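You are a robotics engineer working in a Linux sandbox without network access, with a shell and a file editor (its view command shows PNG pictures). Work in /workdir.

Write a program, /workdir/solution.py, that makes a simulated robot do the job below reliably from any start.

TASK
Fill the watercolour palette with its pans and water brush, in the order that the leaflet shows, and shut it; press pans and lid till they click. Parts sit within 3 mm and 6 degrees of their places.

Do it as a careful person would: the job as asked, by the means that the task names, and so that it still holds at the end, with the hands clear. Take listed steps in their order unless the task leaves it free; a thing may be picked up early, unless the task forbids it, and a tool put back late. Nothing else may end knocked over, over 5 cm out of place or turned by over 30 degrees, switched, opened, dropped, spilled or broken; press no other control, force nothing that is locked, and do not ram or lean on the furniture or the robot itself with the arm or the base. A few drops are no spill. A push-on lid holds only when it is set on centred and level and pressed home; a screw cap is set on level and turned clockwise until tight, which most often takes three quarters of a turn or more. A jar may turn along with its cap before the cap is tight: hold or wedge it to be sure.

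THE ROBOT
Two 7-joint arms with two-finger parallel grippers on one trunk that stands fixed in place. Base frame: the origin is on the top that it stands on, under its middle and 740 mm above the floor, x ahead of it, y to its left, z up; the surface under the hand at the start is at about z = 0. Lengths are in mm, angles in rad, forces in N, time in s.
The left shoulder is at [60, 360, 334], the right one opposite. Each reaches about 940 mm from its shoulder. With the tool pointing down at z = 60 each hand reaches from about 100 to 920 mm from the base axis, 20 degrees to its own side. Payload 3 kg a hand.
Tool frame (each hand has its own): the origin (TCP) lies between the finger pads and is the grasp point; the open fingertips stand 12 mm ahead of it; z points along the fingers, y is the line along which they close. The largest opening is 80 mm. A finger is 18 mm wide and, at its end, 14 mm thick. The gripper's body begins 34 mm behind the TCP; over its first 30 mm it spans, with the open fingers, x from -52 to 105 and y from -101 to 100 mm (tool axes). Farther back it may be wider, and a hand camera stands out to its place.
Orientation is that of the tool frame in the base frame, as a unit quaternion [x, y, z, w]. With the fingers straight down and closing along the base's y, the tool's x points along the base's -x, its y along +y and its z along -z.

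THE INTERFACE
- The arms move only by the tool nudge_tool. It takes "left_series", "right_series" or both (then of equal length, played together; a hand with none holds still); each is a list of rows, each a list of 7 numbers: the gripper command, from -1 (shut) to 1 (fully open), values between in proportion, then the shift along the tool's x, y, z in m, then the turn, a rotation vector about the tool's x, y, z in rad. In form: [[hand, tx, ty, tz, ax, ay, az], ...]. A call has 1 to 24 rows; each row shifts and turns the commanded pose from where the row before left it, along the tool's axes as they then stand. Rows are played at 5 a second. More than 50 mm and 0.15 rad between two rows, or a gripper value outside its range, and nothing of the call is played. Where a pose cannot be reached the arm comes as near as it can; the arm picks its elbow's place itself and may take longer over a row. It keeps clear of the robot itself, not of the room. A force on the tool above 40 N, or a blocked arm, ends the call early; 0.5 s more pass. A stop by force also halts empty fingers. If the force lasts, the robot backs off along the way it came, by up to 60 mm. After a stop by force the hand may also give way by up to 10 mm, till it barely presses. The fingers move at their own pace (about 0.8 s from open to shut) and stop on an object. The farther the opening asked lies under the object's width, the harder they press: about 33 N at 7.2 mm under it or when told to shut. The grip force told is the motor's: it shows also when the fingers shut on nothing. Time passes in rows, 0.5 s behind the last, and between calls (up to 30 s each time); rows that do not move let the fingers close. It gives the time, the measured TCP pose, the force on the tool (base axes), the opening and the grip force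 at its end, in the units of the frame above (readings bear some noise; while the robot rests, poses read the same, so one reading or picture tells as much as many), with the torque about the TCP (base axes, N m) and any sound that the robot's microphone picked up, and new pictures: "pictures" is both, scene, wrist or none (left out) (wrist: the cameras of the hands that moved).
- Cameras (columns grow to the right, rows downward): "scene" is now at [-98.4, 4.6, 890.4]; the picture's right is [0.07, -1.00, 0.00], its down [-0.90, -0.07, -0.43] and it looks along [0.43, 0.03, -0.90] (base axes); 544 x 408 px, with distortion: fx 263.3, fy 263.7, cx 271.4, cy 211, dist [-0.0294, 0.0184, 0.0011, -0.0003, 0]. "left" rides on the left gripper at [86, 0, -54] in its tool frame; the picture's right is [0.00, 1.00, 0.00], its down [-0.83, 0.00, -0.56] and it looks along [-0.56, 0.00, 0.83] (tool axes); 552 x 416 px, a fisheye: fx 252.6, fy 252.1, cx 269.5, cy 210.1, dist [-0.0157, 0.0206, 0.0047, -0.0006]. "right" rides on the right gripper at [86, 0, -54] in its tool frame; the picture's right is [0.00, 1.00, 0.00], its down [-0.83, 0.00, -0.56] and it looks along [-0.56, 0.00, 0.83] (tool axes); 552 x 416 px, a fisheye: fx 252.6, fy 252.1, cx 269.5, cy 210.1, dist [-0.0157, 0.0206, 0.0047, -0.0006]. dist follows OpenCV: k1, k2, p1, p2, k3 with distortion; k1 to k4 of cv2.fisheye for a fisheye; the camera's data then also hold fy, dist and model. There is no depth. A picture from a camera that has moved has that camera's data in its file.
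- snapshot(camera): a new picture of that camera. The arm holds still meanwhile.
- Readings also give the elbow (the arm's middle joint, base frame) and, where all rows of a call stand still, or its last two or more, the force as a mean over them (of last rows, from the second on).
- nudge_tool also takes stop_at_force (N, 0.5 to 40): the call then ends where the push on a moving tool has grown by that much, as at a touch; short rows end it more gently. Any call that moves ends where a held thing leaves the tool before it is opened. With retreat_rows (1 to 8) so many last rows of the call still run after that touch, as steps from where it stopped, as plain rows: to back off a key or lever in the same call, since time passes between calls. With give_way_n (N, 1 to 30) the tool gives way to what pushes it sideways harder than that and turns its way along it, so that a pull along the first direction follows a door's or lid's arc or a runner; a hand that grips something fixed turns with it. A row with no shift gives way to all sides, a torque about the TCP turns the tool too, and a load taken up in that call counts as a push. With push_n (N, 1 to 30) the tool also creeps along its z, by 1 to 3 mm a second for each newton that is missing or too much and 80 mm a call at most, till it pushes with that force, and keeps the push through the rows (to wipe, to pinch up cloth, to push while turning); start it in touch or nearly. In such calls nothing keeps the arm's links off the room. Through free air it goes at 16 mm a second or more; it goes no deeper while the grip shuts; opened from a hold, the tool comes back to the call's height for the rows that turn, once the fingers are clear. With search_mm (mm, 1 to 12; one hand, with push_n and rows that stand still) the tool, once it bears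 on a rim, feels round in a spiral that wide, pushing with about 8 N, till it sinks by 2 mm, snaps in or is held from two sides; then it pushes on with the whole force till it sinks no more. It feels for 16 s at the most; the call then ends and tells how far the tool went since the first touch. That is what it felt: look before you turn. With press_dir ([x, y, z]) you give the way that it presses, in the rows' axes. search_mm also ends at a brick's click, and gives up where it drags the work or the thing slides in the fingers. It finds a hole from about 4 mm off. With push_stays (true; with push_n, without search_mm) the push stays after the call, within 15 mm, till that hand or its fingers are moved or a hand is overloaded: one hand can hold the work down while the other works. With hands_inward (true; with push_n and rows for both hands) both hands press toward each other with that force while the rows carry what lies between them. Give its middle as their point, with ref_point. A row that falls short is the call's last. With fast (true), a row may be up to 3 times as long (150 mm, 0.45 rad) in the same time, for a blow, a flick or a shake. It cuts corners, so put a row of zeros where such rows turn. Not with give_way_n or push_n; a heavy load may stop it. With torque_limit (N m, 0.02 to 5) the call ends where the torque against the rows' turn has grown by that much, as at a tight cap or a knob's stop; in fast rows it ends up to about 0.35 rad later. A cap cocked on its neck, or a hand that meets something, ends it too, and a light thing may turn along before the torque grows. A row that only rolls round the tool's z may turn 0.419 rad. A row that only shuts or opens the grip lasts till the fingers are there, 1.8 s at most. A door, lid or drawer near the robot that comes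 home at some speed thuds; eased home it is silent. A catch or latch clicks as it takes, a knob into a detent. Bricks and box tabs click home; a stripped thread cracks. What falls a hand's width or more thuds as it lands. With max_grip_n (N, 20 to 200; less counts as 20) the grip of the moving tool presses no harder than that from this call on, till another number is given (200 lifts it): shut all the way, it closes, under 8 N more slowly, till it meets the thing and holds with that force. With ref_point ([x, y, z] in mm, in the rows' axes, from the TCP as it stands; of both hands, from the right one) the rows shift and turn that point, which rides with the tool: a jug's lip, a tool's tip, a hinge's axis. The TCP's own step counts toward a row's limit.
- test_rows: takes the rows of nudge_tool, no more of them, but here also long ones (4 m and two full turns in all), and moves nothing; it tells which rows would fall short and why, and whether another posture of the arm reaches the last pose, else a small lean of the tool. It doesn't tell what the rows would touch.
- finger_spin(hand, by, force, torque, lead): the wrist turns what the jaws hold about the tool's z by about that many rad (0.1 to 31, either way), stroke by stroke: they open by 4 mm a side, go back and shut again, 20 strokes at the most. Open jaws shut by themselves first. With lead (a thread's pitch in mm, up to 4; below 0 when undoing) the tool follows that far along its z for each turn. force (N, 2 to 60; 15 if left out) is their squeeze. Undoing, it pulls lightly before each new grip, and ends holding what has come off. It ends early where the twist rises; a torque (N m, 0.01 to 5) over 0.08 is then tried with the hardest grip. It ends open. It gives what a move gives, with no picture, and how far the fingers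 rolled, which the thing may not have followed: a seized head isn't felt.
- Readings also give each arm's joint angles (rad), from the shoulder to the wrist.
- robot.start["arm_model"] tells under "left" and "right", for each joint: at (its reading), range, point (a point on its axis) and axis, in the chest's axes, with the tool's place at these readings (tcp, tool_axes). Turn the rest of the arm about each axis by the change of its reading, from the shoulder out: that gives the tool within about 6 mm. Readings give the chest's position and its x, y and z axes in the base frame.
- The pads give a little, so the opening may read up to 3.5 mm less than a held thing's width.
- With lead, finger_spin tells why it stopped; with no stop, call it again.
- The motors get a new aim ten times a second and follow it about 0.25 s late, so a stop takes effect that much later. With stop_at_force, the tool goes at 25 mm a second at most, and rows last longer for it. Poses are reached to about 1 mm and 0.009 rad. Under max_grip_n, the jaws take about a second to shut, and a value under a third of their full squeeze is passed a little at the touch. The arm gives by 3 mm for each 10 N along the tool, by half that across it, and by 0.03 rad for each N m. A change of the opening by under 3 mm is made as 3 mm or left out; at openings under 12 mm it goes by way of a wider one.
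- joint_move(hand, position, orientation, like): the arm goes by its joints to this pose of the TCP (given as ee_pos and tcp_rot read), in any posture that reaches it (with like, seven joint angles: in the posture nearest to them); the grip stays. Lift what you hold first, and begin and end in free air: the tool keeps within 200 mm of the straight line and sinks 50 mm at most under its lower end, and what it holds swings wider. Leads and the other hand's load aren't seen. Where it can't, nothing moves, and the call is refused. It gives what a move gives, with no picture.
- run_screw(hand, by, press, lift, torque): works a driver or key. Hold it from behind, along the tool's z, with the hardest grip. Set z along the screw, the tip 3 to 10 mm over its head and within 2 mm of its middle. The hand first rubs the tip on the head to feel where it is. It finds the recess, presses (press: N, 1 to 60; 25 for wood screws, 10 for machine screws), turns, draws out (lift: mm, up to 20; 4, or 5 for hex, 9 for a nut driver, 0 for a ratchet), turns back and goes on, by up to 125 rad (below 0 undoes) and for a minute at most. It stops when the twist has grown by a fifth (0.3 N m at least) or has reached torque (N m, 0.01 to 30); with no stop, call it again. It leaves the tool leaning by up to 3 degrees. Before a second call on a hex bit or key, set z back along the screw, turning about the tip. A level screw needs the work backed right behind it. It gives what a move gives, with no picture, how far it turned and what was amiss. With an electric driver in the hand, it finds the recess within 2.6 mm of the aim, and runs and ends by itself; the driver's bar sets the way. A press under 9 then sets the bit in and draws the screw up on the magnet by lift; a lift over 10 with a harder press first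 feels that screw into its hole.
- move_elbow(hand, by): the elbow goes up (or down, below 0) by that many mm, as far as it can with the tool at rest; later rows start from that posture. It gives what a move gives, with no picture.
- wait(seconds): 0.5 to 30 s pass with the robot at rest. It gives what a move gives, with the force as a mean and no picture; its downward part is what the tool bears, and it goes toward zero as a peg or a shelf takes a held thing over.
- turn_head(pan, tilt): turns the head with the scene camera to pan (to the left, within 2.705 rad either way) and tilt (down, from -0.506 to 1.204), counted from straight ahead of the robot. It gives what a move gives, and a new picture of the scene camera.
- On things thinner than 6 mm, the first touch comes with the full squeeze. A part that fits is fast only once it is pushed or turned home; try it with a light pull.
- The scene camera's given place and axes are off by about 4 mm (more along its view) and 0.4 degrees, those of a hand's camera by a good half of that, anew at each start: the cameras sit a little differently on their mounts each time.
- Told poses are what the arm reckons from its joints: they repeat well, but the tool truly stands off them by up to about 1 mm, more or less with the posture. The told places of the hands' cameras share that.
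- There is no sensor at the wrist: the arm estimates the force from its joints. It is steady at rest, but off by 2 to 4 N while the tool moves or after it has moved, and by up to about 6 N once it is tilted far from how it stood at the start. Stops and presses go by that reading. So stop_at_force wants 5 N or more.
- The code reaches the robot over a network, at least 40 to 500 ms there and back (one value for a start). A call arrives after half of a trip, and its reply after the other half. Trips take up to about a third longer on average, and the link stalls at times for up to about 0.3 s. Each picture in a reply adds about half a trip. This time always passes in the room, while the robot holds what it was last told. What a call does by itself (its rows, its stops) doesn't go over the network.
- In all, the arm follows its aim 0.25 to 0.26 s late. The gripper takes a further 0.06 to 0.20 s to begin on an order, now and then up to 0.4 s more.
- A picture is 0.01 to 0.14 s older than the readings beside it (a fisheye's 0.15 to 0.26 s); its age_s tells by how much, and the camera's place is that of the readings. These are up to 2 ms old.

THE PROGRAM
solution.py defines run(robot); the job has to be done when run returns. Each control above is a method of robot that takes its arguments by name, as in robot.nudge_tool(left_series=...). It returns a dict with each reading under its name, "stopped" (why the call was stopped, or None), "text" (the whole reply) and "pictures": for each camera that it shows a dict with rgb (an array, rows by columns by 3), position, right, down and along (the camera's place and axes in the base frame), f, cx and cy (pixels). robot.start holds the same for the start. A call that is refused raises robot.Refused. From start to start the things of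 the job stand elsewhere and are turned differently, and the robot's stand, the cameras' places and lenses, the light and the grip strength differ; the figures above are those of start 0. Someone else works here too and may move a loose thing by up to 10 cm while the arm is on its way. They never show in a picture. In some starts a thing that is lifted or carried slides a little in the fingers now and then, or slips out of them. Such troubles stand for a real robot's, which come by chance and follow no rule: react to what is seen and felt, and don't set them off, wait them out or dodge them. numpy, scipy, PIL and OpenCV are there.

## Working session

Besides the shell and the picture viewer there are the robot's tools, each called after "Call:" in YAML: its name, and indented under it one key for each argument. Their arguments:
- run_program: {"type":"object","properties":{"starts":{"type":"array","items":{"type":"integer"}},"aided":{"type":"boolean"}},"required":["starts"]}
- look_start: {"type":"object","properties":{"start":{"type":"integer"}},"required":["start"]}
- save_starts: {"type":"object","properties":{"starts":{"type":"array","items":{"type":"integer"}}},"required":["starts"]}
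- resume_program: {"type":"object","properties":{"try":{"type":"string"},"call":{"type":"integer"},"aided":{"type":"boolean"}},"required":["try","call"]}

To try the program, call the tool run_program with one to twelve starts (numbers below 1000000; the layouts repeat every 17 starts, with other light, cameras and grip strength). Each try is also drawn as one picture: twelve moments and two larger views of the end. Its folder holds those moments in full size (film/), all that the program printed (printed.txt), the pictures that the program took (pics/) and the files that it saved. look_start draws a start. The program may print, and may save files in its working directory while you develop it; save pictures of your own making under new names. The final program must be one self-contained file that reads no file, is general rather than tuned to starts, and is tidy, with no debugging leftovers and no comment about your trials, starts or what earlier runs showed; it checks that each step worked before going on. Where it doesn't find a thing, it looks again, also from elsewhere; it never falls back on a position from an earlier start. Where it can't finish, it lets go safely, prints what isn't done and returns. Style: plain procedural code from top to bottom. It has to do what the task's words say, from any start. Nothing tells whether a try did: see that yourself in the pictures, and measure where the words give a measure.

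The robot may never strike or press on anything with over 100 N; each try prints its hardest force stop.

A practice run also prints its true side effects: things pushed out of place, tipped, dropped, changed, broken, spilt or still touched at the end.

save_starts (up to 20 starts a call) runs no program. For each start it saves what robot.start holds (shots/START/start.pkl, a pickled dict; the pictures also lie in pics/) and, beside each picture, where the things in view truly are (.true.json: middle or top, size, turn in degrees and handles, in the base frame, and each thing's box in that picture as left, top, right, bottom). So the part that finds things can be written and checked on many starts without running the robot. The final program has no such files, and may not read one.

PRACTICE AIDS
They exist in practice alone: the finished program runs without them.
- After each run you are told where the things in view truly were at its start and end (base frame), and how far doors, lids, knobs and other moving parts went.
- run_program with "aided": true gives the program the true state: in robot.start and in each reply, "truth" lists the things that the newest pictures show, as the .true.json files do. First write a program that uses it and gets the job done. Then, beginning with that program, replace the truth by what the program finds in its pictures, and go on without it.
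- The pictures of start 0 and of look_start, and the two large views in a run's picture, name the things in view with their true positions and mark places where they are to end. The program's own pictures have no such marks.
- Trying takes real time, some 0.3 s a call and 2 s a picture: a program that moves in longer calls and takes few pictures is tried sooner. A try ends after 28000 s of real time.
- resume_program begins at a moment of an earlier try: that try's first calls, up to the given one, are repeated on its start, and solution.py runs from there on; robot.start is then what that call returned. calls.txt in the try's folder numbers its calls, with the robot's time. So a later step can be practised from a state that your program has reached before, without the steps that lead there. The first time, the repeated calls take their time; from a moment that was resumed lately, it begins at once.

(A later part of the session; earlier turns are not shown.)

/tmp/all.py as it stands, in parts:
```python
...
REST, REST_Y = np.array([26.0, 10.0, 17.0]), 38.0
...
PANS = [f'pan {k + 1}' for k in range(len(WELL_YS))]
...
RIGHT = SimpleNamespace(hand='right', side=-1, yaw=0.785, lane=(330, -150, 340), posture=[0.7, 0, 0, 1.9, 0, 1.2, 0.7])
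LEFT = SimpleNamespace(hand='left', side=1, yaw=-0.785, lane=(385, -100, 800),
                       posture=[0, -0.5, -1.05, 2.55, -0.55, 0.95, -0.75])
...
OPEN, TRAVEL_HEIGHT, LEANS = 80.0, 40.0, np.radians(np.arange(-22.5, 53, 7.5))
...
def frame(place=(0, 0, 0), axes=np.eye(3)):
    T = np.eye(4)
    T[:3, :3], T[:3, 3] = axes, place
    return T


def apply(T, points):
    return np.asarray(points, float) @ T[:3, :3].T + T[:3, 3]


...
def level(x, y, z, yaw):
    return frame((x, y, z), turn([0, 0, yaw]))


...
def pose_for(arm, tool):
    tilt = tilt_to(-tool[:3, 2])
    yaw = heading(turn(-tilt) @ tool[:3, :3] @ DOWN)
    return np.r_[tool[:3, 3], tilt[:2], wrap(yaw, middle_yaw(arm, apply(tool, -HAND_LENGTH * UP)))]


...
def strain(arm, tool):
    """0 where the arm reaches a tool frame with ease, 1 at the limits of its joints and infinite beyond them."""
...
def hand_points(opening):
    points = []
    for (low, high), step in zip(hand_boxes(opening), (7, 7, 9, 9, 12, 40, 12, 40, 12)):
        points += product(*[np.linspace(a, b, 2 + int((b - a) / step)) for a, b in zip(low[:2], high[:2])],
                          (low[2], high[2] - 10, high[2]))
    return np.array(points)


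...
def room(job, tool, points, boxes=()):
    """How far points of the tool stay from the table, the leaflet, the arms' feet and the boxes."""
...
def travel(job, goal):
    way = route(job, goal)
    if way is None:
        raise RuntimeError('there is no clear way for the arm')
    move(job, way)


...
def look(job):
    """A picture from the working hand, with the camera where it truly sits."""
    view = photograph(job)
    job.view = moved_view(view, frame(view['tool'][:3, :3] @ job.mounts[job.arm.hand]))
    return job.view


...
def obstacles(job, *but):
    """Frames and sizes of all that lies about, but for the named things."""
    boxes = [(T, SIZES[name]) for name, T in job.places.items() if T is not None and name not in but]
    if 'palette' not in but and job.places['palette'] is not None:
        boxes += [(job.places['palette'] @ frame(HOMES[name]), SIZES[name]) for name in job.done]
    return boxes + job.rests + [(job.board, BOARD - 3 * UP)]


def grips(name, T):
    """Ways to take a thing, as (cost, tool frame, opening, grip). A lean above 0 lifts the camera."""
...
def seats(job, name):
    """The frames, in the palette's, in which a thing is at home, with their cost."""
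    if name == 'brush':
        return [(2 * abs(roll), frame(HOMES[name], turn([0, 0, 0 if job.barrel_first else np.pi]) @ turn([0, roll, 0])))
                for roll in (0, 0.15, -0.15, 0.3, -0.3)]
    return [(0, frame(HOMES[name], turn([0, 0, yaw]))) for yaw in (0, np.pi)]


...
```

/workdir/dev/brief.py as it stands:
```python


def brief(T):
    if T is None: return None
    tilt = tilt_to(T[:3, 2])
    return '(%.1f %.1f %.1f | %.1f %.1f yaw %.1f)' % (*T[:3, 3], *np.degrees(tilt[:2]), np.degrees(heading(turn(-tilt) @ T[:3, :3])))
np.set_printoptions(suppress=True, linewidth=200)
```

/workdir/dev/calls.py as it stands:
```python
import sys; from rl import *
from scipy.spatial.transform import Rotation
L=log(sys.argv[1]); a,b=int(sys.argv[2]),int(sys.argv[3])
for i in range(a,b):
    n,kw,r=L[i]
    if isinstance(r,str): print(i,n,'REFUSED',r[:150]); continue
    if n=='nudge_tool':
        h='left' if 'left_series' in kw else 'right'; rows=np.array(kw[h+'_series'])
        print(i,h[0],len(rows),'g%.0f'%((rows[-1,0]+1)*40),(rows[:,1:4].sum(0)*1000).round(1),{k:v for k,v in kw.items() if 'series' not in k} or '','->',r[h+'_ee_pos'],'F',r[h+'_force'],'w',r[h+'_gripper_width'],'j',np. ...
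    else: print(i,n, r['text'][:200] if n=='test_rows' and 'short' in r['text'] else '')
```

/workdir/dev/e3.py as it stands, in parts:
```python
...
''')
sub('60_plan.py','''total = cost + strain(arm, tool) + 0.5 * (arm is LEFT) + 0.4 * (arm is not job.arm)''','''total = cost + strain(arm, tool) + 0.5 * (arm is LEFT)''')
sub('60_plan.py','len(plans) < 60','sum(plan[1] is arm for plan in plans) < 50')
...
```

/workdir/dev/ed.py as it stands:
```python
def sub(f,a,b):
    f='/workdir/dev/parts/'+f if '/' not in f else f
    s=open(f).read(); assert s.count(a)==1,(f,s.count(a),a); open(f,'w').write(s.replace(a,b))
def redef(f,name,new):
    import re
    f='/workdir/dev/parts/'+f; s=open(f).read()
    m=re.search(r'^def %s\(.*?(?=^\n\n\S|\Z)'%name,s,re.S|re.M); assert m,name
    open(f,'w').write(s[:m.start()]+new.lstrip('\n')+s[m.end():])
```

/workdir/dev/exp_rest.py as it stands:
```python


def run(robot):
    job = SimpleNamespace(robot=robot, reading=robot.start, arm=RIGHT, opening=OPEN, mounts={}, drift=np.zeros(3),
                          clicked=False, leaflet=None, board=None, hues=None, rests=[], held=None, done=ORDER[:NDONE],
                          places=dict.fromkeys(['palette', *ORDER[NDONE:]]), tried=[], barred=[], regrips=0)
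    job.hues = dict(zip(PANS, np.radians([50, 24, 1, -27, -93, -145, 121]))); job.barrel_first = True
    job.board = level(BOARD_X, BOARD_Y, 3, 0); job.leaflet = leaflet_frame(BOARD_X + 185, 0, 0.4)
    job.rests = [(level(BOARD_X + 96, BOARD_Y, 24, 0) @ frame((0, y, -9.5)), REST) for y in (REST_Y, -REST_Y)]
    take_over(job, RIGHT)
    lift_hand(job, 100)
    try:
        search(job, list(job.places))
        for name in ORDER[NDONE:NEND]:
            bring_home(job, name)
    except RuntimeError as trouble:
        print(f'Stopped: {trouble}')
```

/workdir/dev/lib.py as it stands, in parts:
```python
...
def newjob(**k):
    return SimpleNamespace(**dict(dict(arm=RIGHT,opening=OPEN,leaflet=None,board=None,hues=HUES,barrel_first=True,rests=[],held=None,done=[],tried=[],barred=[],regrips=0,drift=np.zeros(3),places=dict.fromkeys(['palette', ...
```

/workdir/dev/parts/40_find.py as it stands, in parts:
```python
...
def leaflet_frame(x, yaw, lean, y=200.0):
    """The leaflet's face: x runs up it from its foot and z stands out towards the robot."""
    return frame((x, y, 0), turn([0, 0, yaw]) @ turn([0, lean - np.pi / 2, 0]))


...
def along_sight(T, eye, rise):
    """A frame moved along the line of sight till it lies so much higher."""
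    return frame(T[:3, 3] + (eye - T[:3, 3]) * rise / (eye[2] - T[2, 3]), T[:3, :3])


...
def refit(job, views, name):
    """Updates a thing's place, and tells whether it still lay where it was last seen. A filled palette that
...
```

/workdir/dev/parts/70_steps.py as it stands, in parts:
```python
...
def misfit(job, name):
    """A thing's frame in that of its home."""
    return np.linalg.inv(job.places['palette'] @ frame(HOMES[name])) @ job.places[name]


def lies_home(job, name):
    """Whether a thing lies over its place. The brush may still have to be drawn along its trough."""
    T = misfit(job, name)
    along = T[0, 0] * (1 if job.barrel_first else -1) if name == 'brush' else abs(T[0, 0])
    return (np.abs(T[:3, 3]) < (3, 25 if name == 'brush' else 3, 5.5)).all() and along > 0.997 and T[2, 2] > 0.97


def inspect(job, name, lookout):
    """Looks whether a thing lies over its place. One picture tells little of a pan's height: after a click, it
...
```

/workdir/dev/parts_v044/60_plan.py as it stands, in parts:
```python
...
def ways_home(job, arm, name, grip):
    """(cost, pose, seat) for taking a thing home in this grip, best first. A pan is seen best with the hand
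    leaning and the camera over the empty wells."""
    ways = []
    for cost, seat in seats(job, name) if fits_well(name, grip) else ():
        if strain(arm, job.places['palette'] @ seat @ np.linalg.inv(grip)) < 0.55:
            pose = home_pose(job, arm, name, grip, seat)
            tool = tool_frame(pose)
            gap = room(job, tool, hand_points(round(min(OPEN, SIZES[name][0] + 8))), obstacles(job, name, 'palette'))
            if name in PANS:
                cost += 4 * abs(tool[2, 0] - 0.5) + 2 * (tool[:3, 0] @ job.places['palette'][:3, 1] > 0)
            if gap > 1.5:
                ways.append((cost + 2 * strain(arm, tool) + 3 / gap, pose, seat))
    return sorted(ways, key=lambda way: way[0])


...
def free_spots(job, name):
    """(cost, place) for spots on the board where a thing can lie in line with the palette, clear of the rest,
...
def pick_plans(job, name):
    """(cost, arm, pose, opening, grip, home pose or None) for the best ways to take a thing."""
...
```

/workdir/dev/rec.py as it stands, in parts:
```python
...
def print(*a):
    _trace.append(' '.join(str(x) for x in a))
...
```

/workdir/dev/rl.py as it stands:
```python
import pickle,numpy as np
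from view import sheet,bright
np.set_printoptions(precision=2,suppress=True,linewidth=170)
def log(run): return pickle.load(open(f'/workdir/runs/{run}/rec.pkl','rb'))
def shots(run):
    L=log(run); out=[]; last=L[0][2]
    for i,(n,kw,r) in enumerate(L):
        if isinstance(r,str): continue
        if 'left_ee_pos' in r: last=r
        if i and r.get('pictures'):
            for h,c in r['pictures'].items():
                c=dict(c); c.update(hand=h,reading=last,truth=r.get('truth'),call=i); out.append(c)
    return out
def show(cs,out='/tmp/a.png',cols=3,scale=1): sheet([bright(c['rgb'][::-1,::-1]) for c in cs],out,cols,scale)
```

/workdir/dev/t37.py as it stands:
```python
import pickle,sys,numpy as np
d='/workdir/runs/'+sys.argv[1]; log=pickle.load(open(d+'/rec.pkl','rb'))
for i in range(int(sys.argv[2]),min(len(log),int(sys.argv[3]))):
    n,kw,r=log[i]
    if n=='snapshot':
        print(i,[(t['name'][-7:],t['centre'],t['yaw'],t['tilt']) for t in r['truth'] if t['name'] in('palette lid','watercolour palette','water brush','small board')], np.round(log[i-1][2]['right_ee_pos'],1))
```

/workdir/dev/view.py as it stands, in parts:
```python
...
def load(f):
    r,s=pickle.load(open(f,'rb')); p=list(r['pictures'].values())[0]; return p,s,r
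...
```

```bash
cd /workdir/dev; tail -4 ../runs/045_start401/trace.txt; python calls.py 045_start401 62 81 | cut -c1-200; python - <<'E'
import pickle
L=pickle.load(open('/workdir/runs/045_start401/rec.pkl','rb'))
for i,(n,kw,r) in enumerate(L):
    if not isinstance(r,str) and ('snap' in r.get('text','') or 'heard' in r.get('text','')): print(i,n,r['text'][:900],'\n')
E
```

```text
   press [258.9, 417.9, 32.5] [-0.6  0.5  0.8] False
      [pic 11 call 80] refit lid 0.53 False (260.0 389.2 19.0 | 0.0 -0.0 yaw -0.6)
   sits lid (0.1 -2.4 0.9 | -0.4 0.0 yaw -0.6)
DONE lid 997.5
62 r 1 g0 [1.6 3.6 3.6]  -> [259.5, 420.5, 34.4] F [3.9, -1.3, -1.3] w 59.4 j   
63 r 1 g0 [ 2.9 -1.3  0.4]  -> [259.1, 419.0, 33.4] F [0.8, 5.5, -2.4] w 59.4 j   
64 r 1 g0 [0.3 0.  1.2]  -> [259.2, 419.0, 33.0] F [0.1, 3.6, -0.4] w 59.4 j   
65 r 1 g0 [0.5 0.1 1.1]  -> [258.7, 418.1, 32.5] F [-0.7, 1.6, 0.6] w 59.4 j   
66 r 1 g0 [0.8 0.2 1. ]  -> [258.8, 418.1, 32.5] F [-0.7, 1.2, 0.7] w 59.4 j   
67 r 1 g0 [0.8 0.2 1. ]  -> [258.8, 418.0, 32.5] F [-0.7, 1.1, 0.7] w 59.4 j   
68 r 1 g0 [0.8 0.2 1. ]  -> [258.8, 418.0, 32.5] F [-0.8, 0.8, 0.6] w 59.4 j   
69 r 1 g0 [0.9 0.2 1.2]  -> [258.9, 418.0, 32.5] F [-0.6, 0.8, 0.5] w 59.4 j   
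70 r 1 g0 [1.  0.2 1.7]  -> [258.9, 417.9, 32.5] F [-0.7, 0.6, 0.5] w 59.4 j   
71 r 1 g0 [1.2 0.2 2.3]  -> [258.9, 417.9, 32.5] F [-0.6, 0.5, 0.8] w 59.4 j   
72 r 1 g0 [1.5 0.2 3.1]  -> [259.0, 417.9, 32.5] F [-0.6, 0.3, 0.8] w 59.4 j   
73 r 1 g68 [-0.  0. -0.]  -> [259.1, 417.7, 29.6] F [-1.4, 0.1, -1.3] w 68.4 j   SNAP
74 r 2 g68 [ -9.5  -0.  -35.4]  -> [258.5, 416.6, 65.5] F [-0.8, -1.3, -1.2] w 68.4 j   
75 move_elbow 
76 test_rows 
77 test_rows 
78 r 8 g80 [ 99.6  -1.3 -37.9]  -> [258.4, 315.5, 90.0] F [1.6, -1.0, -1.6] w 80.0 j   
79 wait 
80 snapshot 
73 nudge_tool t: 988.1
left_ee_pos: [249.9, 720.3, 290.4]
left_tcp_rot: [0.0, 1.0, 0.0, 0.0]
left_force: [1.6, 0.5, -0.7]
left_mean force: [1.57, 0.38, -0.58]
left_torque: [-0.01, 0.14, -0.05]
left_gripper_width: 80.0
left_grasp_force: 0.1
left_joint angles: [-0.113, -0.62, -0.925, 2.548, -0.557, 1.072, -0.648]
left_elbow: [-89.0, 409.1, 620.0]
right_ee_pos: [259.1, 417.7, 29.6]
right_tcp_rot: [-0.697, 0.705, 0.092, 0.094]
right_force: [-1.4, 0.1, -1.3]
right_mean force: [-1.38, -0.29, -0.29]
right_torque: [0.02, -0.01, -0.1]
right_gripper_width: 68.4
right_grasp_force: 0.1
right_joint angles: [0.654, 1.717, 1.456, 1.072, -1.7, 1.141, 0.199]
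right_elbow: [256.9, -105.8, 279.0]
right joints allow a turn about the tool's z of: [0.873, 0.0]
chest position: [0.2, 0.0, 334.0]
chest axes: [[1.0, 0.0, 0.0], [0.0, 1.0, 0.0], [0.0, 0.0, 1.0]]
head pan, tilt: [0.607, 1.044]
heard: snap 
```

```bash
cd /workdir/dev; cat > t47.py <<'E'
from lib import *
job=newjob(board=level(340,390,3,0),leaflet=leaflet_frame(529,0.02,0.39))
job.done=PANS+['brush']
job.rests=[(level(436,390,24,0)@frame((0,y,-9.5)),REST) for y in (REST_Y,-REST_Y)]
for px in (261,256):
  job.places={'palette':level(px,391,11,0),'lid':level(360.5,389.2,16,0)}
  out=[]
  for cost,tool,op,grip in grips('lid',np.eye(4)):
    if op<80 or grip[1,0]<0.9: continue
    for arm in (RIGHT,LEFT):
      for c,seat in seats(job,'lid'):
        T=job.places['palette']@seat@np.linalg.inv(grip)
        st=strain(arm,T)
        gap=room(job,T,hand_points(68),obstacles(job,'lid','palette'))
        P=apply(T,hand_points(68)); foot=np.hypot(P[:,0]-60,abs(P[:,1])-360).min()-99
        if st<0.55 and gap>-1 and abs(np.linalg.inv(grip)[1,3])<55: out.append((round(cost,2),arm.hand,pose_for(arm,T).round(2),round(st,2),round(gap,1),round(foot,1)))
  print(px)
  for o in sorted(out,key=lambda o:o[0]): print('  ',*o)
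E
python t47.py
```

```text
261
   -0.05 right [261.   391.    30.     0.    -0.     4.71] 0.54 1.2 1.2
   -0.05 right [261.   391.    30.     0.    -0.     1.57] 0.22 3.8 3.8
   0.2 right [261.   376.    30.     0.    -0.     1.57] 0.0 0.3 0.3
   0.29 right [261.   389.    31.07   0.13  -0.     1.57] 0.0 -0.0 -0.0
   0.45 right [261.   361.    30.     0.    -0.     1.57] 0.0 -1.0 -1.0
   0.54 right [261.   374.    31.07   0.13  -0.     1.57] 0.0 -1.0 -1.0
   0.54 right [261.   404.    31.07   0.13  -0.     1.57] 0.01 3.2 3.2
   0.63 right [261.   389.    31.92   0.26  -0.     1.57] 0.0 -1.0 -1.0
   0.71 right [261.   419.    31.07   0.13  -0.     4.71] 0.54 4.8 4.8
   0.71 right [261.   363.    31.07  -0.13   0.     1.57] 0.18 -0.7 -0.7
   0.78 right [261.   341.    30.     0.    -0.     1.57] 0.0 -0.6 -0.6
   0.79 right [261.   359.    31.07   0.13  -0.     1.57] 0.0 -0.9 -0.9
   0.79 right [261.   363.    31.07  -0.13  -0.     4.71] 0.54 -1.0 -1.0
   0.79 right [261.   419.    31.07   0.13  -0.     1.57] 0.34 8.4 8.4
   0.88 right [261.   374.    31.92   0.26  -0.     1.57] 0.0 -1.0 -1.0
   0.88 right [261.   404.    31.92   0.26  -0.     1.57] 0.0 0.0 0.0
   0.97 right [261.   389.    32.53   0.39  -0.     1.57] 0.0 -0.8 -0.8
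   1.05 right [261.   343.    31.07  -0.13   0.     1.57] 0.0 -1.0 -1.0
   1.12 right [261.   339.    31.07   0.13  -0.     1.57] 0.0 0.2 0.2
   1.13 right [261.   359.    31.92   0.26  -0.     1.57] 0.0 -1.0 -1.0
   1.13 right [261.   419.    31.92   0.26  -0.     1.57] 0.0 3.3 3.3
   1.22 right [261.   374.    32.53   0.39  -0.     1.57] 0.0 -1.0 -1.0
   1.22 right [261.   404.    32.53   0.39  -0.     1.57] 0.0 -1.0 -1.0
   1.31 right [261.   439.    31.92   0.26  -0.     4.71] 0.55 6.7 6.7
   1.31 right [261.   343.    31.92  -0.26   0.     1.57] 0.45 -1.0 -1.0
   1.46 right [261.   339.    31.92   0.26  -0.     1.57] 0.0 1.0 1.0
   1.46 right [261.   343.    31.92  -0.26  -0.     4.71] 0.54 -1.0 -1.0
   1.46 right [261.   439.    31.92   0.26  -0.     1.57] 0.28 10.7 10.7
   1.47 right [261.   359.    32.53   0.39  -0.     1.57] 0.0 -0.9 -0.9
   1.47 right [261.   419.    32.53   0.39  -0.     1.57] 0.0 0.1 0.1
   1.8 right [261.   339.    32.53   0.39  -0.     1.57] 0.0 2.1 2.1
   1.8 right [261.   439.    32.53   0.39  -0.     1.57] 0.0 5.1 5.1
256
   -0.05 right [256.   391.    30.     0.    -0.     1.57] 0.19 -1.0 -1.0
   0.71 right [256.   419.    31.07   0.13  -0.     4.71] 0.52 0.0 0.0
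   0.79 right [256.   419.    31.07   0.13  -0.     1.57] 0.3 3.9 3.9
   1.31 right [256.   439.    31.92   0.26  -0.     4.71] 0.53 2.1 2.1
   1.46 right [256.   439.    31.92   0.26  -0.     1.57] 0.24 6.2 6.2
   1.8 right [256.   439.    32.53   0.39  -0.     1.57] 0.0 0.4 0.4
```

```bash
cd /workdir/dev; python - <<'E'
from ed import *
sub('60_plan.py','''    """(cost, pose, seat) for taking a thing home in this grip, best first. A pan is seen best with the hand
    leaning and the camera over the empty wells."""''','''    """(cost, pose, seat) for taking a thing home in this grip, best first. A pan is seen best with the hand
    leaning and the camera over the empty wells; the lid wants room to be hooked on."""''')
sub('60_plan.py',"ways.append((cost + 2 * strain(arm, tool) + 3 / gap, pose, seat))","ways.append((cost + 2 * strain(arm, tool) + (20 if name == 'lid' else 3) / gap, pose, seat))")
E
cat > t45.py <<'E'
from lib import *
for by,px,py,lx,ly,reg in ((390,261,390.4,360.5,389.2,0),(390,263,393,360.5,389.2,0),(390,258,391,360.5,389.2,0),(390,261,391,360.5,330,1),(390,263,394,360.5,330,1),(390,257,391,360.5,330,1),(290,260,290,360,290,0),(240,260,240,360,240,0),(140,260,140,360,140,0)):
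  job=newjob(board=level(340,by,3,0),leaflet=leaflet_frame(529,0.02,0.39),regrips=reg)
  job.done=PANS+['brush']
  job.places={'palette':level(px,py,11,0),'lid':level(lx,ly,16,0)}
  job.rests=[(level(436,by,24,0)@frame((0,y,-9.5)),REST) for y in (REST_Y,-REST_Y)]
  print(px,py,lx,ly)
  for p in sorted(pick_plans(job,'lid'),key=lambda p:p[0])[:3]:
    c,arm,pose,op,grip,home=p
    print('   ',round(c,2),arm.hand,pose.round(2),op,None if home is None else home.round(2))
  if ly==389.2:
    job.source=job.places['lid']; job.places['lid']=None
    print('    spots',[(round(c,2),s.round()) for c,s in sorted(free_spots(job,'lid'),key=lambda s:s[0])[:3]])
E
python t45.py
```

```text
261 390.4 360.5 389.2
    6.83 right [360.5  372.2   28.07   0.13  -0.     1.57] 80 None
    6.94 right [360.5  359.2   27.     0.    -0.     1.57] 80 None
    6.94 right [360.5  387.2   28.92   0.26  -0.     1.57] 80 None
    spots [(np.float64(4.79), array([360., 330.,  16.])), (np.float64(4.82), array([360., 310.,  16.])), (np.float64(4.83), array([360., 290.,  16.]))]
263 393 360.5 389.2
    5.43 right [360.5  417.2   28.92   0.26  -0.     1.57] 80 [263.   421.    31.92   0.26  -0.     1.57]
    5.83 right [360.5  417.2   28.92   0.26  -0.     1.57] 72 [263.   421.    31.92   0.26  -0.     1.57]
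    6.44 right [360.5  372.2   28.07   0.13  -0.     1.57] 80 None
    spots [(np.float64(4.4), array([360., 330.,  16.])), (np.float64(4.42), array([360., 310.,  16.])), (np.float64(4.44), array([360., 290.,  16.]))]
258 391 360.5 389.2
    7.88 right [360.5  372.2   28.07   0.13  -0.     1.57] 80 None
    7.99 right [360.5  359.2   27.     0.    -0.     1.57] 80 None
    8.0 right [360.5  387.2   28.92   0.26  -0.     1.57] 80 None
    spots [(np.float64(5.85), array([360., 330.,  16.])), (np.float64(5.88), array([360., 310.,  16.])), (np.float64(5.89), array([360., 290.,  16.]))]
261 391 360.5 330
    3.85 right [360.5  358.    28.07   0.13  -0.     1.57] 80 [261.   419.    31.07   0.13  -0.     1.57]
    4.25 right [360.5  358.    28.07   0.13  -0.     1.57] 72 [261.   419.    31.07   0.13  -0.     1.57]
    5.68 right [360.5  330.    27.     0.    -0.     1.57] 80 [261.   391.    30.     0.    -0.     1.57]
263 394 360.5 330
    3.51 right [360.5  358.    28.07   0.13  -0.     1.57] 80 [263.   422.    31.07   0.13  -0.     1.57]
    3.66 right [360.5  330.    27.     0.    -0.     1.57] 80 [263.   394.    30.     0.    -0.     1.57]
    3.91 right [360.5  358.    28.07   0.13  -0.     1.57] 72 [263.   422.    31.07   0.13  -0.     1.57]
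257 391 360.5 330
    5.58 right [360.5  358.    28.07   0.13  -0.     1.57] 80 [257.   419.    31.07   0.13  -0.     1.57]
    5.98 right [360.5  358.    28.07   0.13  -0.     1.57] 72 [257.   419.    31.07   0.13  -0.     1.57]
    8.83 right [360.5  330.    27.     0.    -0.     1.57] 80 None
260 290 360 290
    1.43 right [360.   290.    27.     0.    -0.     1.57] 80 [260.   290.    30.     0.    -0.     1.57]
    1.68 right [360.   275.    27.     0.    -0.     1.57] 80 [260.   275.    30.     0.    -0.     1.57]
    1.77 right [360.   288.    28.07   0.13  -0.     1.57] 80 [260.   288.    31.07   0.13  -0.     1.57]
260 240 360 240
    1.43 right [360.   240.    27.     0.    -0.     1.57] 80 [260.   240.    30.     0.    -0.     1.57]
    1.68 right [360.   255.    27.     0.    -0.     1.57] 80 [260.   255.    30.     0.    -0.     1.57]
    1.68 right [360.   225.    27.     0.    -0.     1.57] 80 [260.   225.    30.     0.    -0.     1.57]
260 140 360 140
    1.43 right [360.   140.    27.     0.    -0.     1.57] 80 [260.   140.    30.     0.    -0.     1.57]
    1.68 right [360.   155.    27.     0.    -0.     1.57] 80 [260.   155.    30.     0.    -0.     1.57]
    1.68 right [360.   125.    27.     0.    -0.     1.57] 80 [260.   125.    30.     0.    -0.     1.57]
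```

```bash
cd /workdir/dev; python calls.py 046_start283 118 162 | cut -c1-150; python t37.py 046_start283 110 162
```

```text
118 snapshot 
119 r 1 g0 [ 0.7 -0.3  5.3] {'stop_at_force': 15} -> [261.4, 392.3, 48.9] F [1.0, 0.5, 1.7] w 59.4 j   
120 test_rows right hand would fall short: row 1, 2 (row 1: the arm would meet the robot's body; short by 7.0 mm and 0.105 rad; another posture of the
121 test_rows right hand would fall short: row 1, 2, 3, 4 (row 1: the arm would meet the robot's body; short by 6.0 mm and 0.105 rad; another posture 
122 test_rows 
123 r 2 g0 [ 4.  -5.4 -2.5]  -> [266.0, 388.5, 51.1] F [-0.7, 0.0, -0.4] w 59.4 j   
124 r 1 g0 [ 0.2 -0.9 -0.2]  -> [267.9, 388.3, 50.4] F [0.8, -2.0, -0.1] w 59.4 j   
125 r 1 g0 [ 0.4 -0.1  9.3]  -> [266.5, 388.1, 41.3] F [-1.0, -0.7, 2.0] w 59.4 j   
126 r 1 g0 [-5.5 -0.4  0.4]  -> [268.2, 392.2, 40.6] F [1.4, -5.3, 2.1] w 59.4 j   
127 r 1 g0 [-2.9  1.3  2.9]  -> [266.5, 395.4, 38.8] F [0.2, -6.4, 1.6] w 59.4 j   
128 r 1 g0 [0.4 4.2 1.2]  -> [262.7, 395.8, 38.6] F [3.0, -1.9, 1.7] w 59.4 j   
129 r 1 g0 [1.1 3.1 4.1]  -> [259.5, 395.1, 34.8] F [5.9, -0.6, -0.7] w 59.4 j   
130 r 1 g0 [ 2.3 -2.3 -0.1]  -> [259.4, 394.5, 35.4] F [0.2, 2.1, 0.2] w 59.4 j   
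131 r 1 g0 [ 0.  -0.   1.2]  -> [259.6, 394.3, 34.4] F [-1.7, 1.8, 0.4] w 59.4 j   
132 r 1 g0 [0.  0.2 1.2]  -> [259.3, 394.1, 33.8] F [1.4, 0.8, 2.4] w 59.4 j   
133 r 1 g0 [ 0.2 -0.1  1.2]  -> [259.3, 393.8, 33.6] F [0.2, -0.3, 4.4] w 59.4 j   
134 r 1 g0 [ 0.3 -0.   1.2]  -> [259.4, 393.7, 33.5] F [0.5, -0.7, 6.5] w 59.4 j   
135 r 1 g0 [ 0.3 -0.   1.2]  -> [259.5, 393.8, 33.5] F [0.2, -1.9, 8.6] w 59.4 j   
136 r 1 g0 [ 0.5 -0.   1.5]  -> [259.7, 393.8, 33.3] F [-1.1, -2.0, 11.3] w 59.4 j   
137 r 1 g0 [0.5 0.2 1.9]  -> [259.7, 393.9, 32.5] F [-0.1, 0.2, 12.8] w 59.4 j   SNAP
138 r 1 g0 [-1.3 -0.1 -4.7]  -> [259.7, 393.9, 32.5] F [0.6, -2.2, 7.7] w 59.4 j   
139 r 1 g68 [ 0. -0.  0.]  -> [259.5, 393.9, 32.3] F [1.1, -0.7, 0.0] w 68.3 j   
140 r 2 g68 [ -0.3   0.2 -37. ]  -> [259.9, 392.2, 66.6] F [-1.8, 0.9, -0.6] w 68.3 j   
141 move_elbow 
142 test_rows 
143 test_rows 
144 r 7 g80 [ 74.4   0.4 -28.2]  -> [260.6, 318.0, 94.9] F [1.0, -1.8, 0.1] w 79.9 j   
145 wait 
146 snapshot 
147 test_rows right hand would fall short: row 5, 6, 7 (row 5: the arm would meet the robot's body; short by 1.0 mm and 0.506 rad; no clear posture re
148 test_rows right hand would fall short: row 9 (row 9: the arm would meet the robot's body; short by 62.0 mm and 0.0 rad; no clear posture reaches t
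149 test_rows right hand would fall short: row 5, 6, 7 (row 5: the arm would meet the robot's body; short by 1.0 mm and 0.506 rad; no clear posture re
150 test_rows right hand would fall short: row 9 (row 9: the arm would meet the robot's body; short by 64.0 mm and 0.0 rad; no clear posture reaches t
151 test_rows 
152 test_rows 
153 r 8 g80 [-88.5   3.2  -0.7]  -> [256.6, 406.1, 95.1] F [0.7, -2.2, -0.5] w 79.9 j   
154 wait 
155 snapshot 
156 move_elbow 
157 test_rows 
158 test_rows 
159 r 8 g80 [88.5 -3.1  0.4]  -> [260.1, 317.9, 95.2] F [0.3, -2.0, 0.6] w 79.9 j   
160 wait 
161 snapshot 
111 [('r brush', [244.0, 393.0, 18.0], -179.0, 90), ('tte lid', [360.0, 329.0, 50.0], -89.0, 0), ('l board', [340.0, 391.0, 12.0], -90.0, 0), ('palette', [261.0, 393.0, 11.0], -89.0, 0)] [360.9 328.4  61.1]
115 [('r brush', [244.0, 393.0, 18.0], -179.0, 90), ('tte lid', [261.0, 392.0, 47.0], -90.0, 0), ('palette', [261.0, 393.0, 11.0], -89.0, 0), ('l board', [340.0, 391.0, 12.0], -90.0, 0)] [261.3 391.7  60.7]
118 [('r brush', [244.0, 393.0, 18.0], -179.0, 90), ('tte lid', [261.0, 394.0, 40.0], -90.0, 0), ('palette', [261.0, 393.0, 11.0], -89.0, 0), ('l board', [340.0, 391.0, 12.0], -90.0, 0)] [261.  393.4  53.2]
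146 [('r brush', [240.0, 394.0, 18.0], -179.0, 90), ('tte lid', [256.0, 394.0, 19.0], -89.0, 0), ('palette', [256.0, 394.0, 11.0], -89.0, 0), ('l board', [340.0, 391.0, 12.0], -90.0, 0)] [260.6 318.1  94.9]
155 [('r brush', [240.0, 394.0, 18.0], -179.0, 90), ('tte lid', [256.0, 394.0, 19.0], -89.0, 0), ('palette', [256.0, 394.0, 11.0], -89.0, 0), ('l board', [340.0, 391.0, 12.0], -90.0, 0)] [256.2 406.5  95. ]
161 [('r brush', [240.0, 394.0, 18.0], -179.0, 90), ('tte lid', [256.0, 394.0, 19.0], -89.0, 0), ('palette', [256.0, 394.0, 11.0], -89.0, 0), ('l board', [340.0, 391.0, 12.0], -90.0, 0)] [260.4 317.9  95.2]
```

```bash
cd /workdir/dev; python - <<'E'
from ed import *
redef('70_steps.py','inspect','''def inspect(job, name, lookout):
    """Looks whether a thing lies over its place. A lid that has clicked has the palette under it. A pan that has
    clicked lies as low as its home, though one picture tells little of its height."""
    job.opening = OPEN
    travel(job, lookout)
    views = [look(job)]
    if not ((name == 'lid' or refit(job, views, 'palette')) and refit(job, views, name)):
        return False
    if job.clicked and name == 'lid':
        job.places['palette'][:2, 3] = job.places[name][:2, 3]
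    elif job.clicked and name in PANS:
        job.places[name] = along_sight(job.places[name], job.view['eye'], -misfit(job, name)[2, 3])
    return lies_home(job, name)
''')
E
./bx.sh exp_rest.py 'BOARD_X, BOARD_Y, NDONE, NEND = 340, 390, 8, 9'
```

```text
(no output)
```

Call:
resume_program:
  try: "044_start401"
  call: 588
  aided: true

```text
start 401: the program ran to its end; ended at 1178 s after 187 calls; force stops 0; side effects: none; picture: runs/048_start401/film.png
truly, at the start (base frame, mm): water brush middle [436.0, 390.0, 24.0], turned -180.0 degrees; watercolour pan middle [439.0, 190.0, 12.0], turned 55.0 degrees; watercolour pan middle [472.0, 400.0, 10.0], turned 4.0 degrees; watercolour pan middle [455.0, 275.0, 12.0], turned -80.0 degrees; watercolour pan middle [476.0, 513.0, 9.0], turned 101.0 degrees; watercolour pan middle [203.0, 523.0, 9.0], turned -162.0 degrees; watercolour pan middle [223.0, 576.0, 12.0], turned -29.0 degrees; watercolour pan middle [442.0, 589.0, 12.0], turned 29.0 degrees; palette lid middle [360.0, 390.0, 16.0], turned -90.0 degrees; small board middle [340.0, 390.0, 12.0], turned -90.0 degrees; watercolour palette middle [260.0, 390.0, 11.0], turned -90.0 degrees; yellow t-shirt middle [310.0, -48.0, 18.0], its own corners (two of the hem, then the upper outer ends) [[355.0, 16.0, 1.0], [324.0, 77.0, 2.0], [250.0, 6.0, 44.0], [391.0, 22.0, 16.0]], the middle of its top edge [319.0, -133.0, 34.0], 29% lying open; pocket palette leaflet middle [614.0, 348.0, 133.0], turned -88.0 degrees
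truly, at the end (base frame, mm): water brush middle [242.0, 390.0, 18.0], turned 180.0 degrees; watercolour pan middle [266.0, 466.0, 18.0], turned -90.0 degrees; watercolour pan middle [266.0, 441.0, 18.0], turned -90.0 degrees; watercolour pan middle [266.0, 416.0, 18.0], turned -90.0 degrees; watercolour pan middle [266.0, 391.0, 18.0], turned -90.0 degrees; watercolour pan middle [266.0, 366.0, 18.0], turned -90.0 degrees; watercolour pan middle [266.0, 341.0, 18.0], turned -90.0 degrees; watercolour pan middle [266.0, 316.0, 18.0], turned -90.0 degrees; palette lid middle [258.0, 391.0, 19.0], turned -90.0 degrees; watercolour palette middle [258.0, 391.0, 11.0], turned -90.0 degrees; small board middle [340.0, 390.0, 12.0], turned -90.0 degrees; pocket palette leaflet middle [614.0, 348.0, 133.0], turned -88.0 degrees; yellow t-shirt middle [310.0, -48.0, 18.0], its own corners (two of the hem, then the upper outer ends) [[355.0, 16.0, 1.0], [324.0, 77.0, 2.0], [250.0, 6.0, 44.0], [391.0, 22.0, 16.0]], the middle of its top edge [319.0, -133.0, 34.0], 29% lying open
lid: lid does not show where it was gripped; looking again
lid: lid does not show where it was gripped; looking again
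DONE lid 1177.1
```

Call:
resume_program:
  try: "041_start283"
  call: 507
  aided: true

```text
start 283: the program ran to its end; ended at 690 s after 91 calls; force stops 0; side effects: none; picture: runs/049_start283/film.png
truly, at the start (base frame, mm): water brush middle [436.0, 390.0, 24.0], turned -180.0 degrees; watercolour pan middle [219.0, 176.0, 12.0], turned -105.0 degrees; watercolour pan middle [475.0, 416.0, 10.0], turned -161.0 degrees; watercolour pan middle [441.0, 198.0, 12.0], turned -82.0 degrees; watercolour pan middle [363.0, 578.0, 12.0], turned 36.0 degrees; watercolour pan middle [390.0, 268.0, 12.0], turned -101.0 degrees; watercolour pan middle [220.0, 597.0, 12.0], turned 52.0 degrees; watercolour pan middle [307.0, 590.0, 12.0], turned -46.0 degrees; palette lid middle [360.0, 390.0, 16.0], turned -90.0 degrees; small board middle [340.0, 390.0, 12.0], turned -90.0 degrees; watercolour palette middle [260.0, 390.0, 11.0], turned -90.0 degrees; pocket palette leaflet middle [619.0, 364.0, 133.0], turned -92.0 degrees; yellow t-shirt middle [310.0, -48.0, 18.0], its own corners (two of the hem, then the upper outer ends) [[355.0, 16.0, 1.0], [324.0, 77.0, 2.0], [250.0, 6.0, 44.0], [391.0, 22.0, 16.0]], the middle of its top edge [319.0, -133.0, 34.0], 29% lying open
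truly, at the end (base frame, mm): water brush middle [242.0, 392.0, 18.0], turned -179.0 degrees; watercolour pan middle [266.0, 467.0, 18.0], turned 91.0 degrees; watercolour pan middle [266.0, 442.0, 18.0], turned 91.0 degrees; watercolour pan middle [266.0, 417.0, 18.0], turned 91.0 degrees; watercolour pan middle [267.0, 392.0, 18.0], turned -89.0 degrees; watercolour pan middle [267.0, 367.0, 18.0], turned -89.0 degrees; watercolour pan middle [267.0, 342.0, 18.0], turned -89.0 degrees; watercolour pan middle [267.0, 317.0, 18.0], turned -89.0 degrees; palette lid middle [259.0, 392.0, 19.0], turned -90.0 degrees; watercolour palette middle [259.0, 392.0, 11.0], turned -89.0 degrees; small board middle [340.0, 391.0, 12.0], turned -90.0 degrees; pocket palette leaflet middle [619.0, 364.0, 133.0], turned -92.0 degrees; yellow t-shirt middle [310.0, -48.0, 18.0], its own corners (two of the hem, then the upper outer ends) [[355.0, 16.0, 1.0], [324.0, 77.0, 2.0], [250.0, 6.0, 44.0], [391.0, 22.0, 16.0]], the middle of its top edge [319.0, -133.0, 34.0], 29% lying open
DONE lid 689.5
```

Call:
resume_program:
  try: "039_start260"
  call: 483
  aided: true

```text
start 260: the program ran to its end; ended at 1118 s after 493 calls; force stops 0; side effects: none; picture: runs/050_start260/film.png
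truly, at the start (base frame, mm): water brush middle [436.0, 390.0, 24.0], turned -180.0 degrees; watercolour pan middle [206.0, 193.0, 10.0], turned 67.0 degrees; watercolour pan middle [203.0, 552.0, 9.0], turned 22.0 degrees; watercolour pan middle [287.0, 213.0, 12.0], turned 153.0 degrees; watercolour pan middle [449.0, 511.0, 12.0], turned 148.0 degrees; watercolour pan middle [439.0, 212.0, 12.0], turned 83.0 degrees; watercolour pan middle [462.0, 572.0, 12.0], turned -15.0 degrees; watercolour pan middle [415.0, 562.0, 12.0], turned -131.0 degrees; palette lid middle [360.0, 390.0, 16.0], turned -90.0 degrees; small board middle [340.0, 390.0, 12.0], turned -90.0 degrees; pocket palette leaflet middle [600.0, 311.0, 133.0], turned -93.0 degrees; watercolour palette middle [260.0, 390.0, 11.0], turned -90.0 degrees; yellow t-shirt middle [310.0, -48.0, 18.0], its own corners (two of the hem, then the upper outer ends) [[355.0, 16.0, 1.0], [324.0, 77.0, 2.0], [250.0, 6.0, 44.0], [391.0, 22.0, 16.0]], the middle of its top edge [319.0, -133.0, 34.0], 29% lying open
truly, at the end (base frame, mm): water brush middle [241.0, 393.0, 18.0], turned -180.0 degrees; watercolour pan middle [266.0, 468.0, 18.0], turned -90.0 degrees; watercolour pan middle [266.0, 443.0, 18.0], turned 90.0 degrees; watercolour pan middle [267.0, 418.0, 18.0], turned -89.0 degrees; watercolour pan middle [267.0, 393.0, 18.0], turned 90.0 degrees; watercolour pan middle [267.0, 368.0, 18.0], turned 90.0 degrees; watercolour pan middle [267.0, 343.0, 18.0], turned -90.0 degrees; watercolour pan middle [267.0, 318.0, 18.0], turned -90.0 degrees; palette lid middle [259.0, 393.0, 19.0], turned -90.0 degrees; watercolour palette middle [259.0, 393.0, 11.0], turned -90.0 degrees; small board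 middle [340.0, 390.0, 12.0], turned -90.0 degrees; pocket palette leaflet middle [600.0, 311.0, 133.0], turned -93.0 degrees; yellow t-shirt middle [310.0, -48.0, 18.0], its own corners (two of the hem, then the upper outer ends) [[355.0, 16.0, 1.0], [324.0, 77.0, 2.0], [250.0, 6.0, 44.0], [391.0, 22.0, 16.0]], the middle of its top edge [319.0, -133.0, 34.0], 29% lying open
lid: the hand cannot reach the place of lid; looking again
lid: the hand cannot reach the place of lid; looking again
lid: the hand cannot reach the place of lid; looking again
Stopped: lid could not be brought home
Stopped: lid could not be brought home
```

```bash
cd /workdir/runs; for d in 048_start401 049_start283 050_start260; do echo == $d; cut -c1-150 $d/trace.txt | grep -v "^ *refit\|^ *.pic.*refit lid\|^mount"; tail -4 $d/trace.txt | head -1;  grep -h hook $d/trace.txt | sed 's/hook/\nhook/g' | tail -3; done
```

```text
== 048_start401
      [pic 0 call 7]
      [pic 1 call 11]    [pic 2 call 15] refit palette 0 True (260.2 390.0 10.6 | -0.2 -0.1 yaw 0.0)
plan lid right 7.15 [360.32 372.21  26.53   0.13  -0.06   1.58] 80 None
   held lid 59.3 True (-0.0 -17.0 12.3 | -172.6 0.0 yaw 90.0)
down lid [360.01 313.01  29.5    0.13   0.     1.57]    [pic 5 call 34] refit lid 0.59 False (361.6 329.7 15.3 | -0.0 0.0 yaw -0.4)
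plan lid right 4.22 [361.81 357.74  27.38   0.13  -0.     1.56] 80 [260.15 418.11  30.55   0.13  -0.     1.57]    [pic 6 call 40] refit palette 0.83 F
   held lid 59.5 True (-0.0 27.9 11.9 | -172.3 0.0 yaw 90.0)
      [pic 9 call 52] grip lid 0.3 34 (-0.9 0.0 1.9 | -1.1 0.1 yaw -1.2)
lid: lid does not show where it was gripped; looking again
down lid [359.92 317.96  29.05   0.13   0.     1.57]    [pic 10 call 61] refit lid 0.53 False (359.3 290.1 15.5 | 0.0 -0.0 yaw -0.7)
      [pic 11 call 70]    [pic 12 call 74] refit palette 0.58 False (260.4 390.1 10.3 | -0.1 -0.1 yaw 0.3)
plan lid right 4.41 [359.19 317.38  26.38   0.12  -0.06   1.56] 80 [260.91 418.36  31.02   0.14   0.     1.57]    [pic 13 call 80] refit palette 0.84 
   held lid 59.5 True (-0.0 27.6 11.7 | -172.2 -0.0 yaw 90.0)
      [pic 16 call 92] grip lid 0.27 30 (-0.2 0.0 1.3 | 0.0 0.0 yaw -0.2)
lid: lid does not show where it was gripped; looking again
down lid [359.93 357.65  29.07   0.13   0.     1.57]    [pic 17 call 101] refit lid 0.73 False (359.7 328.9 15.3 | 0.0 -0.0 yaw -0.0)
      [pic 18 call 110]    [pic 19 call 114] refit palette 0.57 False (260.5 390.3 10.3 | -0.0 -0.1 yaw 0.2)
plan lid right 4.95 [359.34 299.98  26.2   -0.13  -0.07   4.71] 80 [260.84 418.27  30.84   0.14   0.     1.57]    [pic 20 call 120] refit palette 0.83
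plan lid right 4.89 [358.58 355.48  26.45   0.13  -0.     1.57] 80 [260.83 418.4   30.99   0.14   0.     1.57]    [pic 22 call 133] refit palette 0.83
   held lid 59.4 True (0.0 28.3 11.9 | -172.7 0.0 yaw 90.0)
      [pic 25 call 145] grip lid 0.41 46 (-0.4 0.0 1.2 | -0.1 0.0 yaw -0.1)
      [pic 26 call 149] grip lid 0.7 79 (0.5 0.0 -0.9 | 0.1 -0.0 yaw 0.2)
      [pic 27 call 152] grip lid 0.67 76 (0.1 0.0 0.1 | -0.2 -0.0 yaw 0.1)
   hook [ 4.91 -4.42 17.61  0.04  0.11 -0.01] [ 0.267 -0.576 -0.655 -0.005 -0.001  0.002] [-1.2  0.6 -1.8] hook [ 4.91 -4.42 17.61  0.04  0.11 -0.01] 
   press [258.6, 419.6, 31.6] [-3.4  6.   2.1] False
   press [259.0, 419.8, 31.3] [-2.8 -1.2  7.9] False
   press [259.1, 419.7, 31.3] [-2.3  1.3 10.2] False
   press [258.4, 419.5, 30.2] [-2.3  1.2 12.4] True
   sits lid (-0.0 0.0 0.1 | -0.2 -0.1 yaw -0.3)
DONE lid 1177.1
   press [258.4, 419.5, 30.2] [-2.3  1.2 12.4] True
hook [ 0.15  2.19  3.18 -0.    0.11 -0.01] [1.126 0.413 0.07  0.002 0.001 0.005] [ 1.6 -4.9 -0.9] 
hook [-2.71  1.99  0.02  0.    0.   -0.  ] [-0.117  0.708  0.64   0.003 -0.001  0.001] [ 1.1 -3.1 -1.4] 
hook [0. 0. 0. 0. 0. 0.] [-2.423  1.3    0.055  0.007  0.003 -0.   ] [-2.   3.  -2.8] press [258.4, 420.1, 32.1] [-1.9  2.3 -1.3] False
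== 049_start283
      [pic 0 call 7]
      [pic 1 call 11]    [pic 2 call 15] refit palette 0 True (261.1 393.8 13.7 | -0.1 -0.1 yaw 0.5)
plan lid right 6.81 [360.55 375.25  28.2    0.14  -0.06   1.58] 80 None
   held lid 59.4 True (-0.0 -16.3 12.6 | -172.4 0.0 yaw 90.0)
down lid [360.13 313.68  29.78   0.13   0.     1.58]    [pic 5 call 34] refit lid 0.71 False (361.0 329.1 15.8 | 0.1 0.0 yaw 0.3)
plan lid right 3.87 [360.84 357.07  27.9    0.13   0.     1.58] 80 [260.88 421.84  33.76   0.13  -0.     1.58]    [pic 6 call 40] refit palette 0.84 F
   held lid 59.4 True (-0.0 28.5 12.3 | -172.7 0.0 yaw 90.0)
      [pic 9 call 52] grip lid 0.37 41 (-0.2 0.0 1.0 | -0.3 0.0 yaw -0.1)
      [pic 10 call 56] grip lid 0.8 90 (0.4 0.0 -0.5 | 0.5 -0.0 yaw 0.3)
      [pic 11 call 59] grip lid 0.84 94 (0.0 -0.0 0.0 | 0.0 -0.0 yaw -0.1)
   hook [ 5.03 -4.47 17.58  0.04  0.11 -0.01] [ 0.504  0.689 -0.647  0.001  0.002  0.   ] [-1.3 -2.8  0.5] hook [ 5.03 -4.47 17.58  0.04  0.11 -0.01] 
   press [259.1, 421.7, 32.1] [-1.6  0.   6.3] False
   press [259.1, 421.6, 32.0] [-0.2  2.8  6.7] False
   press [259.1, 421.6, 31.9] [-0.4 -1.4  9.9] False
   press [259.0, 421.5, 31.2] [ 0.3  1.5 11.3] True
   sits lid (-0.0 0.1 -0.1 | -0.3 -0.4 yaw -0.2)
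DONE lid 689.5
   press [259.0, 421.5, 31.2] [ 0.3  1.5 11.3] True
hook [ 0.18  2.18  3.19 -0.    0.11 -0.01] [ 1.461 -0.16   0.846  0.004 -0.002  0.001] [ 4.1 -2.3 -0.2] 
hook [-2.72  1.97  0.03  0.    0.    0.  ] [0.156 0.542 0.302 0.004 0.006 0.003] [ 2.8 -2.   1.6] 
hook [0. 0. 0. 0. 0. 0.] [-2.463  1.815  0.136  0.002 -0.001  0.001] [1.7 3.2 2.5] press [258.8, 422.3, 33.2] [2.1 1.  3.8] False
== 050_start260
      [pic 0 call 7]
      [pic 1 call 11]    [pic 2 call 15] refit palette 0 True (259.0 390.5 11.0 | -0.2 -0.0 yaw 0.2)
plan lid right 7.53 [358.29 372.3   26.62   0.14  -0.03   1.57] 80 None
   held lid 59.4 True (0.0 -17.3 11.9 | -172.5 0.0 yaw 90.0)
down lid [360.05 312.71  28.92   0.13   0.     1.57]    [pic 5 call 34] refit lid 0.87 False (359.6 330.4 14.6 | -0.2 0.0 yaw -0.2)
plan lid right 4.61 [359.72 358.46  26.61   0.13  -0.     1.57] 80 [258.9  418.53  31.01   0.13  -0.     1.57]    [pic 6 call 40] refit palette 0.85 F
   held lid 59.7 True (0.0 27.8 11.4 | -172.3 0.0 yaw 90.0)
      [pic 9 call 52] grip lid 0.5 57 (-0.3 0.0 1.4 | -0.9 0.0 yaw -0.5)
      [pic 10 call 56] grip lid 0.92 105 (0.5 0.0 -0.7 | 0.9 -0.0 yaw 0.7)
      [pic 11 call 59] grip lid 0.85 97 (0.0 -0.0 0.1 | 0.1 -0.0 yaw -0.1)
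   hook [ 4.84 -4.37 17.59  0.05  0.11 -0.01] [ 0.427  0.019  0.873  0.003 -0.     0.001] [-2.  -2.  -1.2] hook [ 4.84 -4.37 17.59  0.05  0.11 -0.01] 
   press [258.7, 419.8, 30.5] [-2.1  2.2  2.7] False
   press [258.6, 420.0, 30.1] [-2.6 -2.   4.9] False
   press [258.7, 419.9, 30.0] [-3.6 -2.   6.9] False
   press [258.7, 419.8, 30.0] [-2.   4.5  6.9] False
   press [258.4, 419.8, 29.1] [-1.5  0.1  8.8] True
lid: the hand cannot reach the place of lid; looking again
      [pic 12 call 101]    [pic 13 call 105] refit palette 0.25 False None
lid: the hand cannot reach the place of lid; looking again
      [pic 14 call 120]    [pic 15 call 124] refit palette 0.25 False None
lid: the hand cannot reach the place of lid; looking again
      [pic 16 call 139]    [pic 17 call 143] refit palette 0.23 False None
lid: the hand cannot reach the place of lid; looking again
      [pic 18 call 158]    [pic 19 call 162] refit palette 0.22 False None
lid: the hand cannot reach the place of lid; looking again
      [pic 20 call 177]    [pic 21 call 181] refit palette 0.26 False None
lid: the hand cannot reach the place of lid; looking again
      [pic 22 call 196]    [pic 23 call 200] refit palette 0.24 False None
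lid: the hand cannot reach the place of lid; looking again
      [pic 24 call 215]    [pic 25 call 219] refit palette 0.24 False None
lid: the hand cannot reach the place of lid; looking again
      [pic 26 call 234]    [pic 27 call 238] refit palette 0.28 False None
lid: the hand cannot reach the place of lid; looking again
      [pic 28 call 253]    [pic 29 call 257] refit palette 0.22 False None
lid: the hand cannot reach the place of lid; looking again
      [pic 30 call 272]    [pic 31 call 276] refit palette 0.26 False None
lid: the hand cannot reach the place of lid; looking again
      [pic 32 call 291]    [pic 33 call 295] refit palette 0.27 False None
lid: the hand cannot reach the place of lid; looking again
      [pic 34 call 310]    [pic 35 call 314] refit palette 0.24 False None
lid: the hand cannot reach the place of lid; looking again
      [pic 36 call 329]    [pic 37 call 333] refit palette 0.22 False None
lid: the hand cannot reach the place of lid; looking again
      [pic 38 call 348]    [pic 39 call 352] refit palette 0.24 False None
lid: the hand cannot reach the place of lid; looking again
      [pic 40 call 367]    [pic 41 call 371] refit palette 0.23 False None
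lid: the hand cannot reach the place of lid; looking again
      [pic 42 call 386]    [pic 43 call 390] refit palette 0.23 False None
lid: the hand cannot reach the place of lid; looking again
      [pic 44 call 405]    [pic 45 call 409] refit palette 0.23 False None
lid: the hand cannot reach the place of lid; looking again
      [pic 46 call 424]    [pic 47 call 428] refit palette 0.22 False None
lid: the hand cannot reach the place of lid; looking again
      [pic 48 call 443]    [pic 49 call 447] refit palette 0.25 False None
lid: the hand cannot reach the place of lid; looking again
      [pic 50 call 462]    [pic 51 call 466] refit palette 0.22 False None
lid: the hand cannot reach the place of lid; looking again
      [pic 52 call 481]    [pic 53 call 485] refit palette 0.25 False None
lid: the hand cannot reach the place of lid; looking again
Stopped: lid could not be brought home
      [pic 52 call 481]    [pic 53 call 485] refit palette 0.25 False None
hook [ 0.06  2.19  3.19  0.    0.11 -0.01] [ 1.007  0.661 -0.023  0.004 -0.004  0.001] [ 0.4 -5.2 -0.2] 
hook [-2.7   2.    0.02  0.    0.    0.  ] [-0.135  0.655  0.345  0.004  0.007  0.004] [ 1.8 -3.5  0.4] 
hook [0. 0. 0. 0. 0. 0.] [-2.337  1.751 -0.136  0.004  0.003 -0.002] [-2.3  1.4  1.6] press [258.3, 419.8, 30.9] [-1.8  2.4  1.1] False
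```

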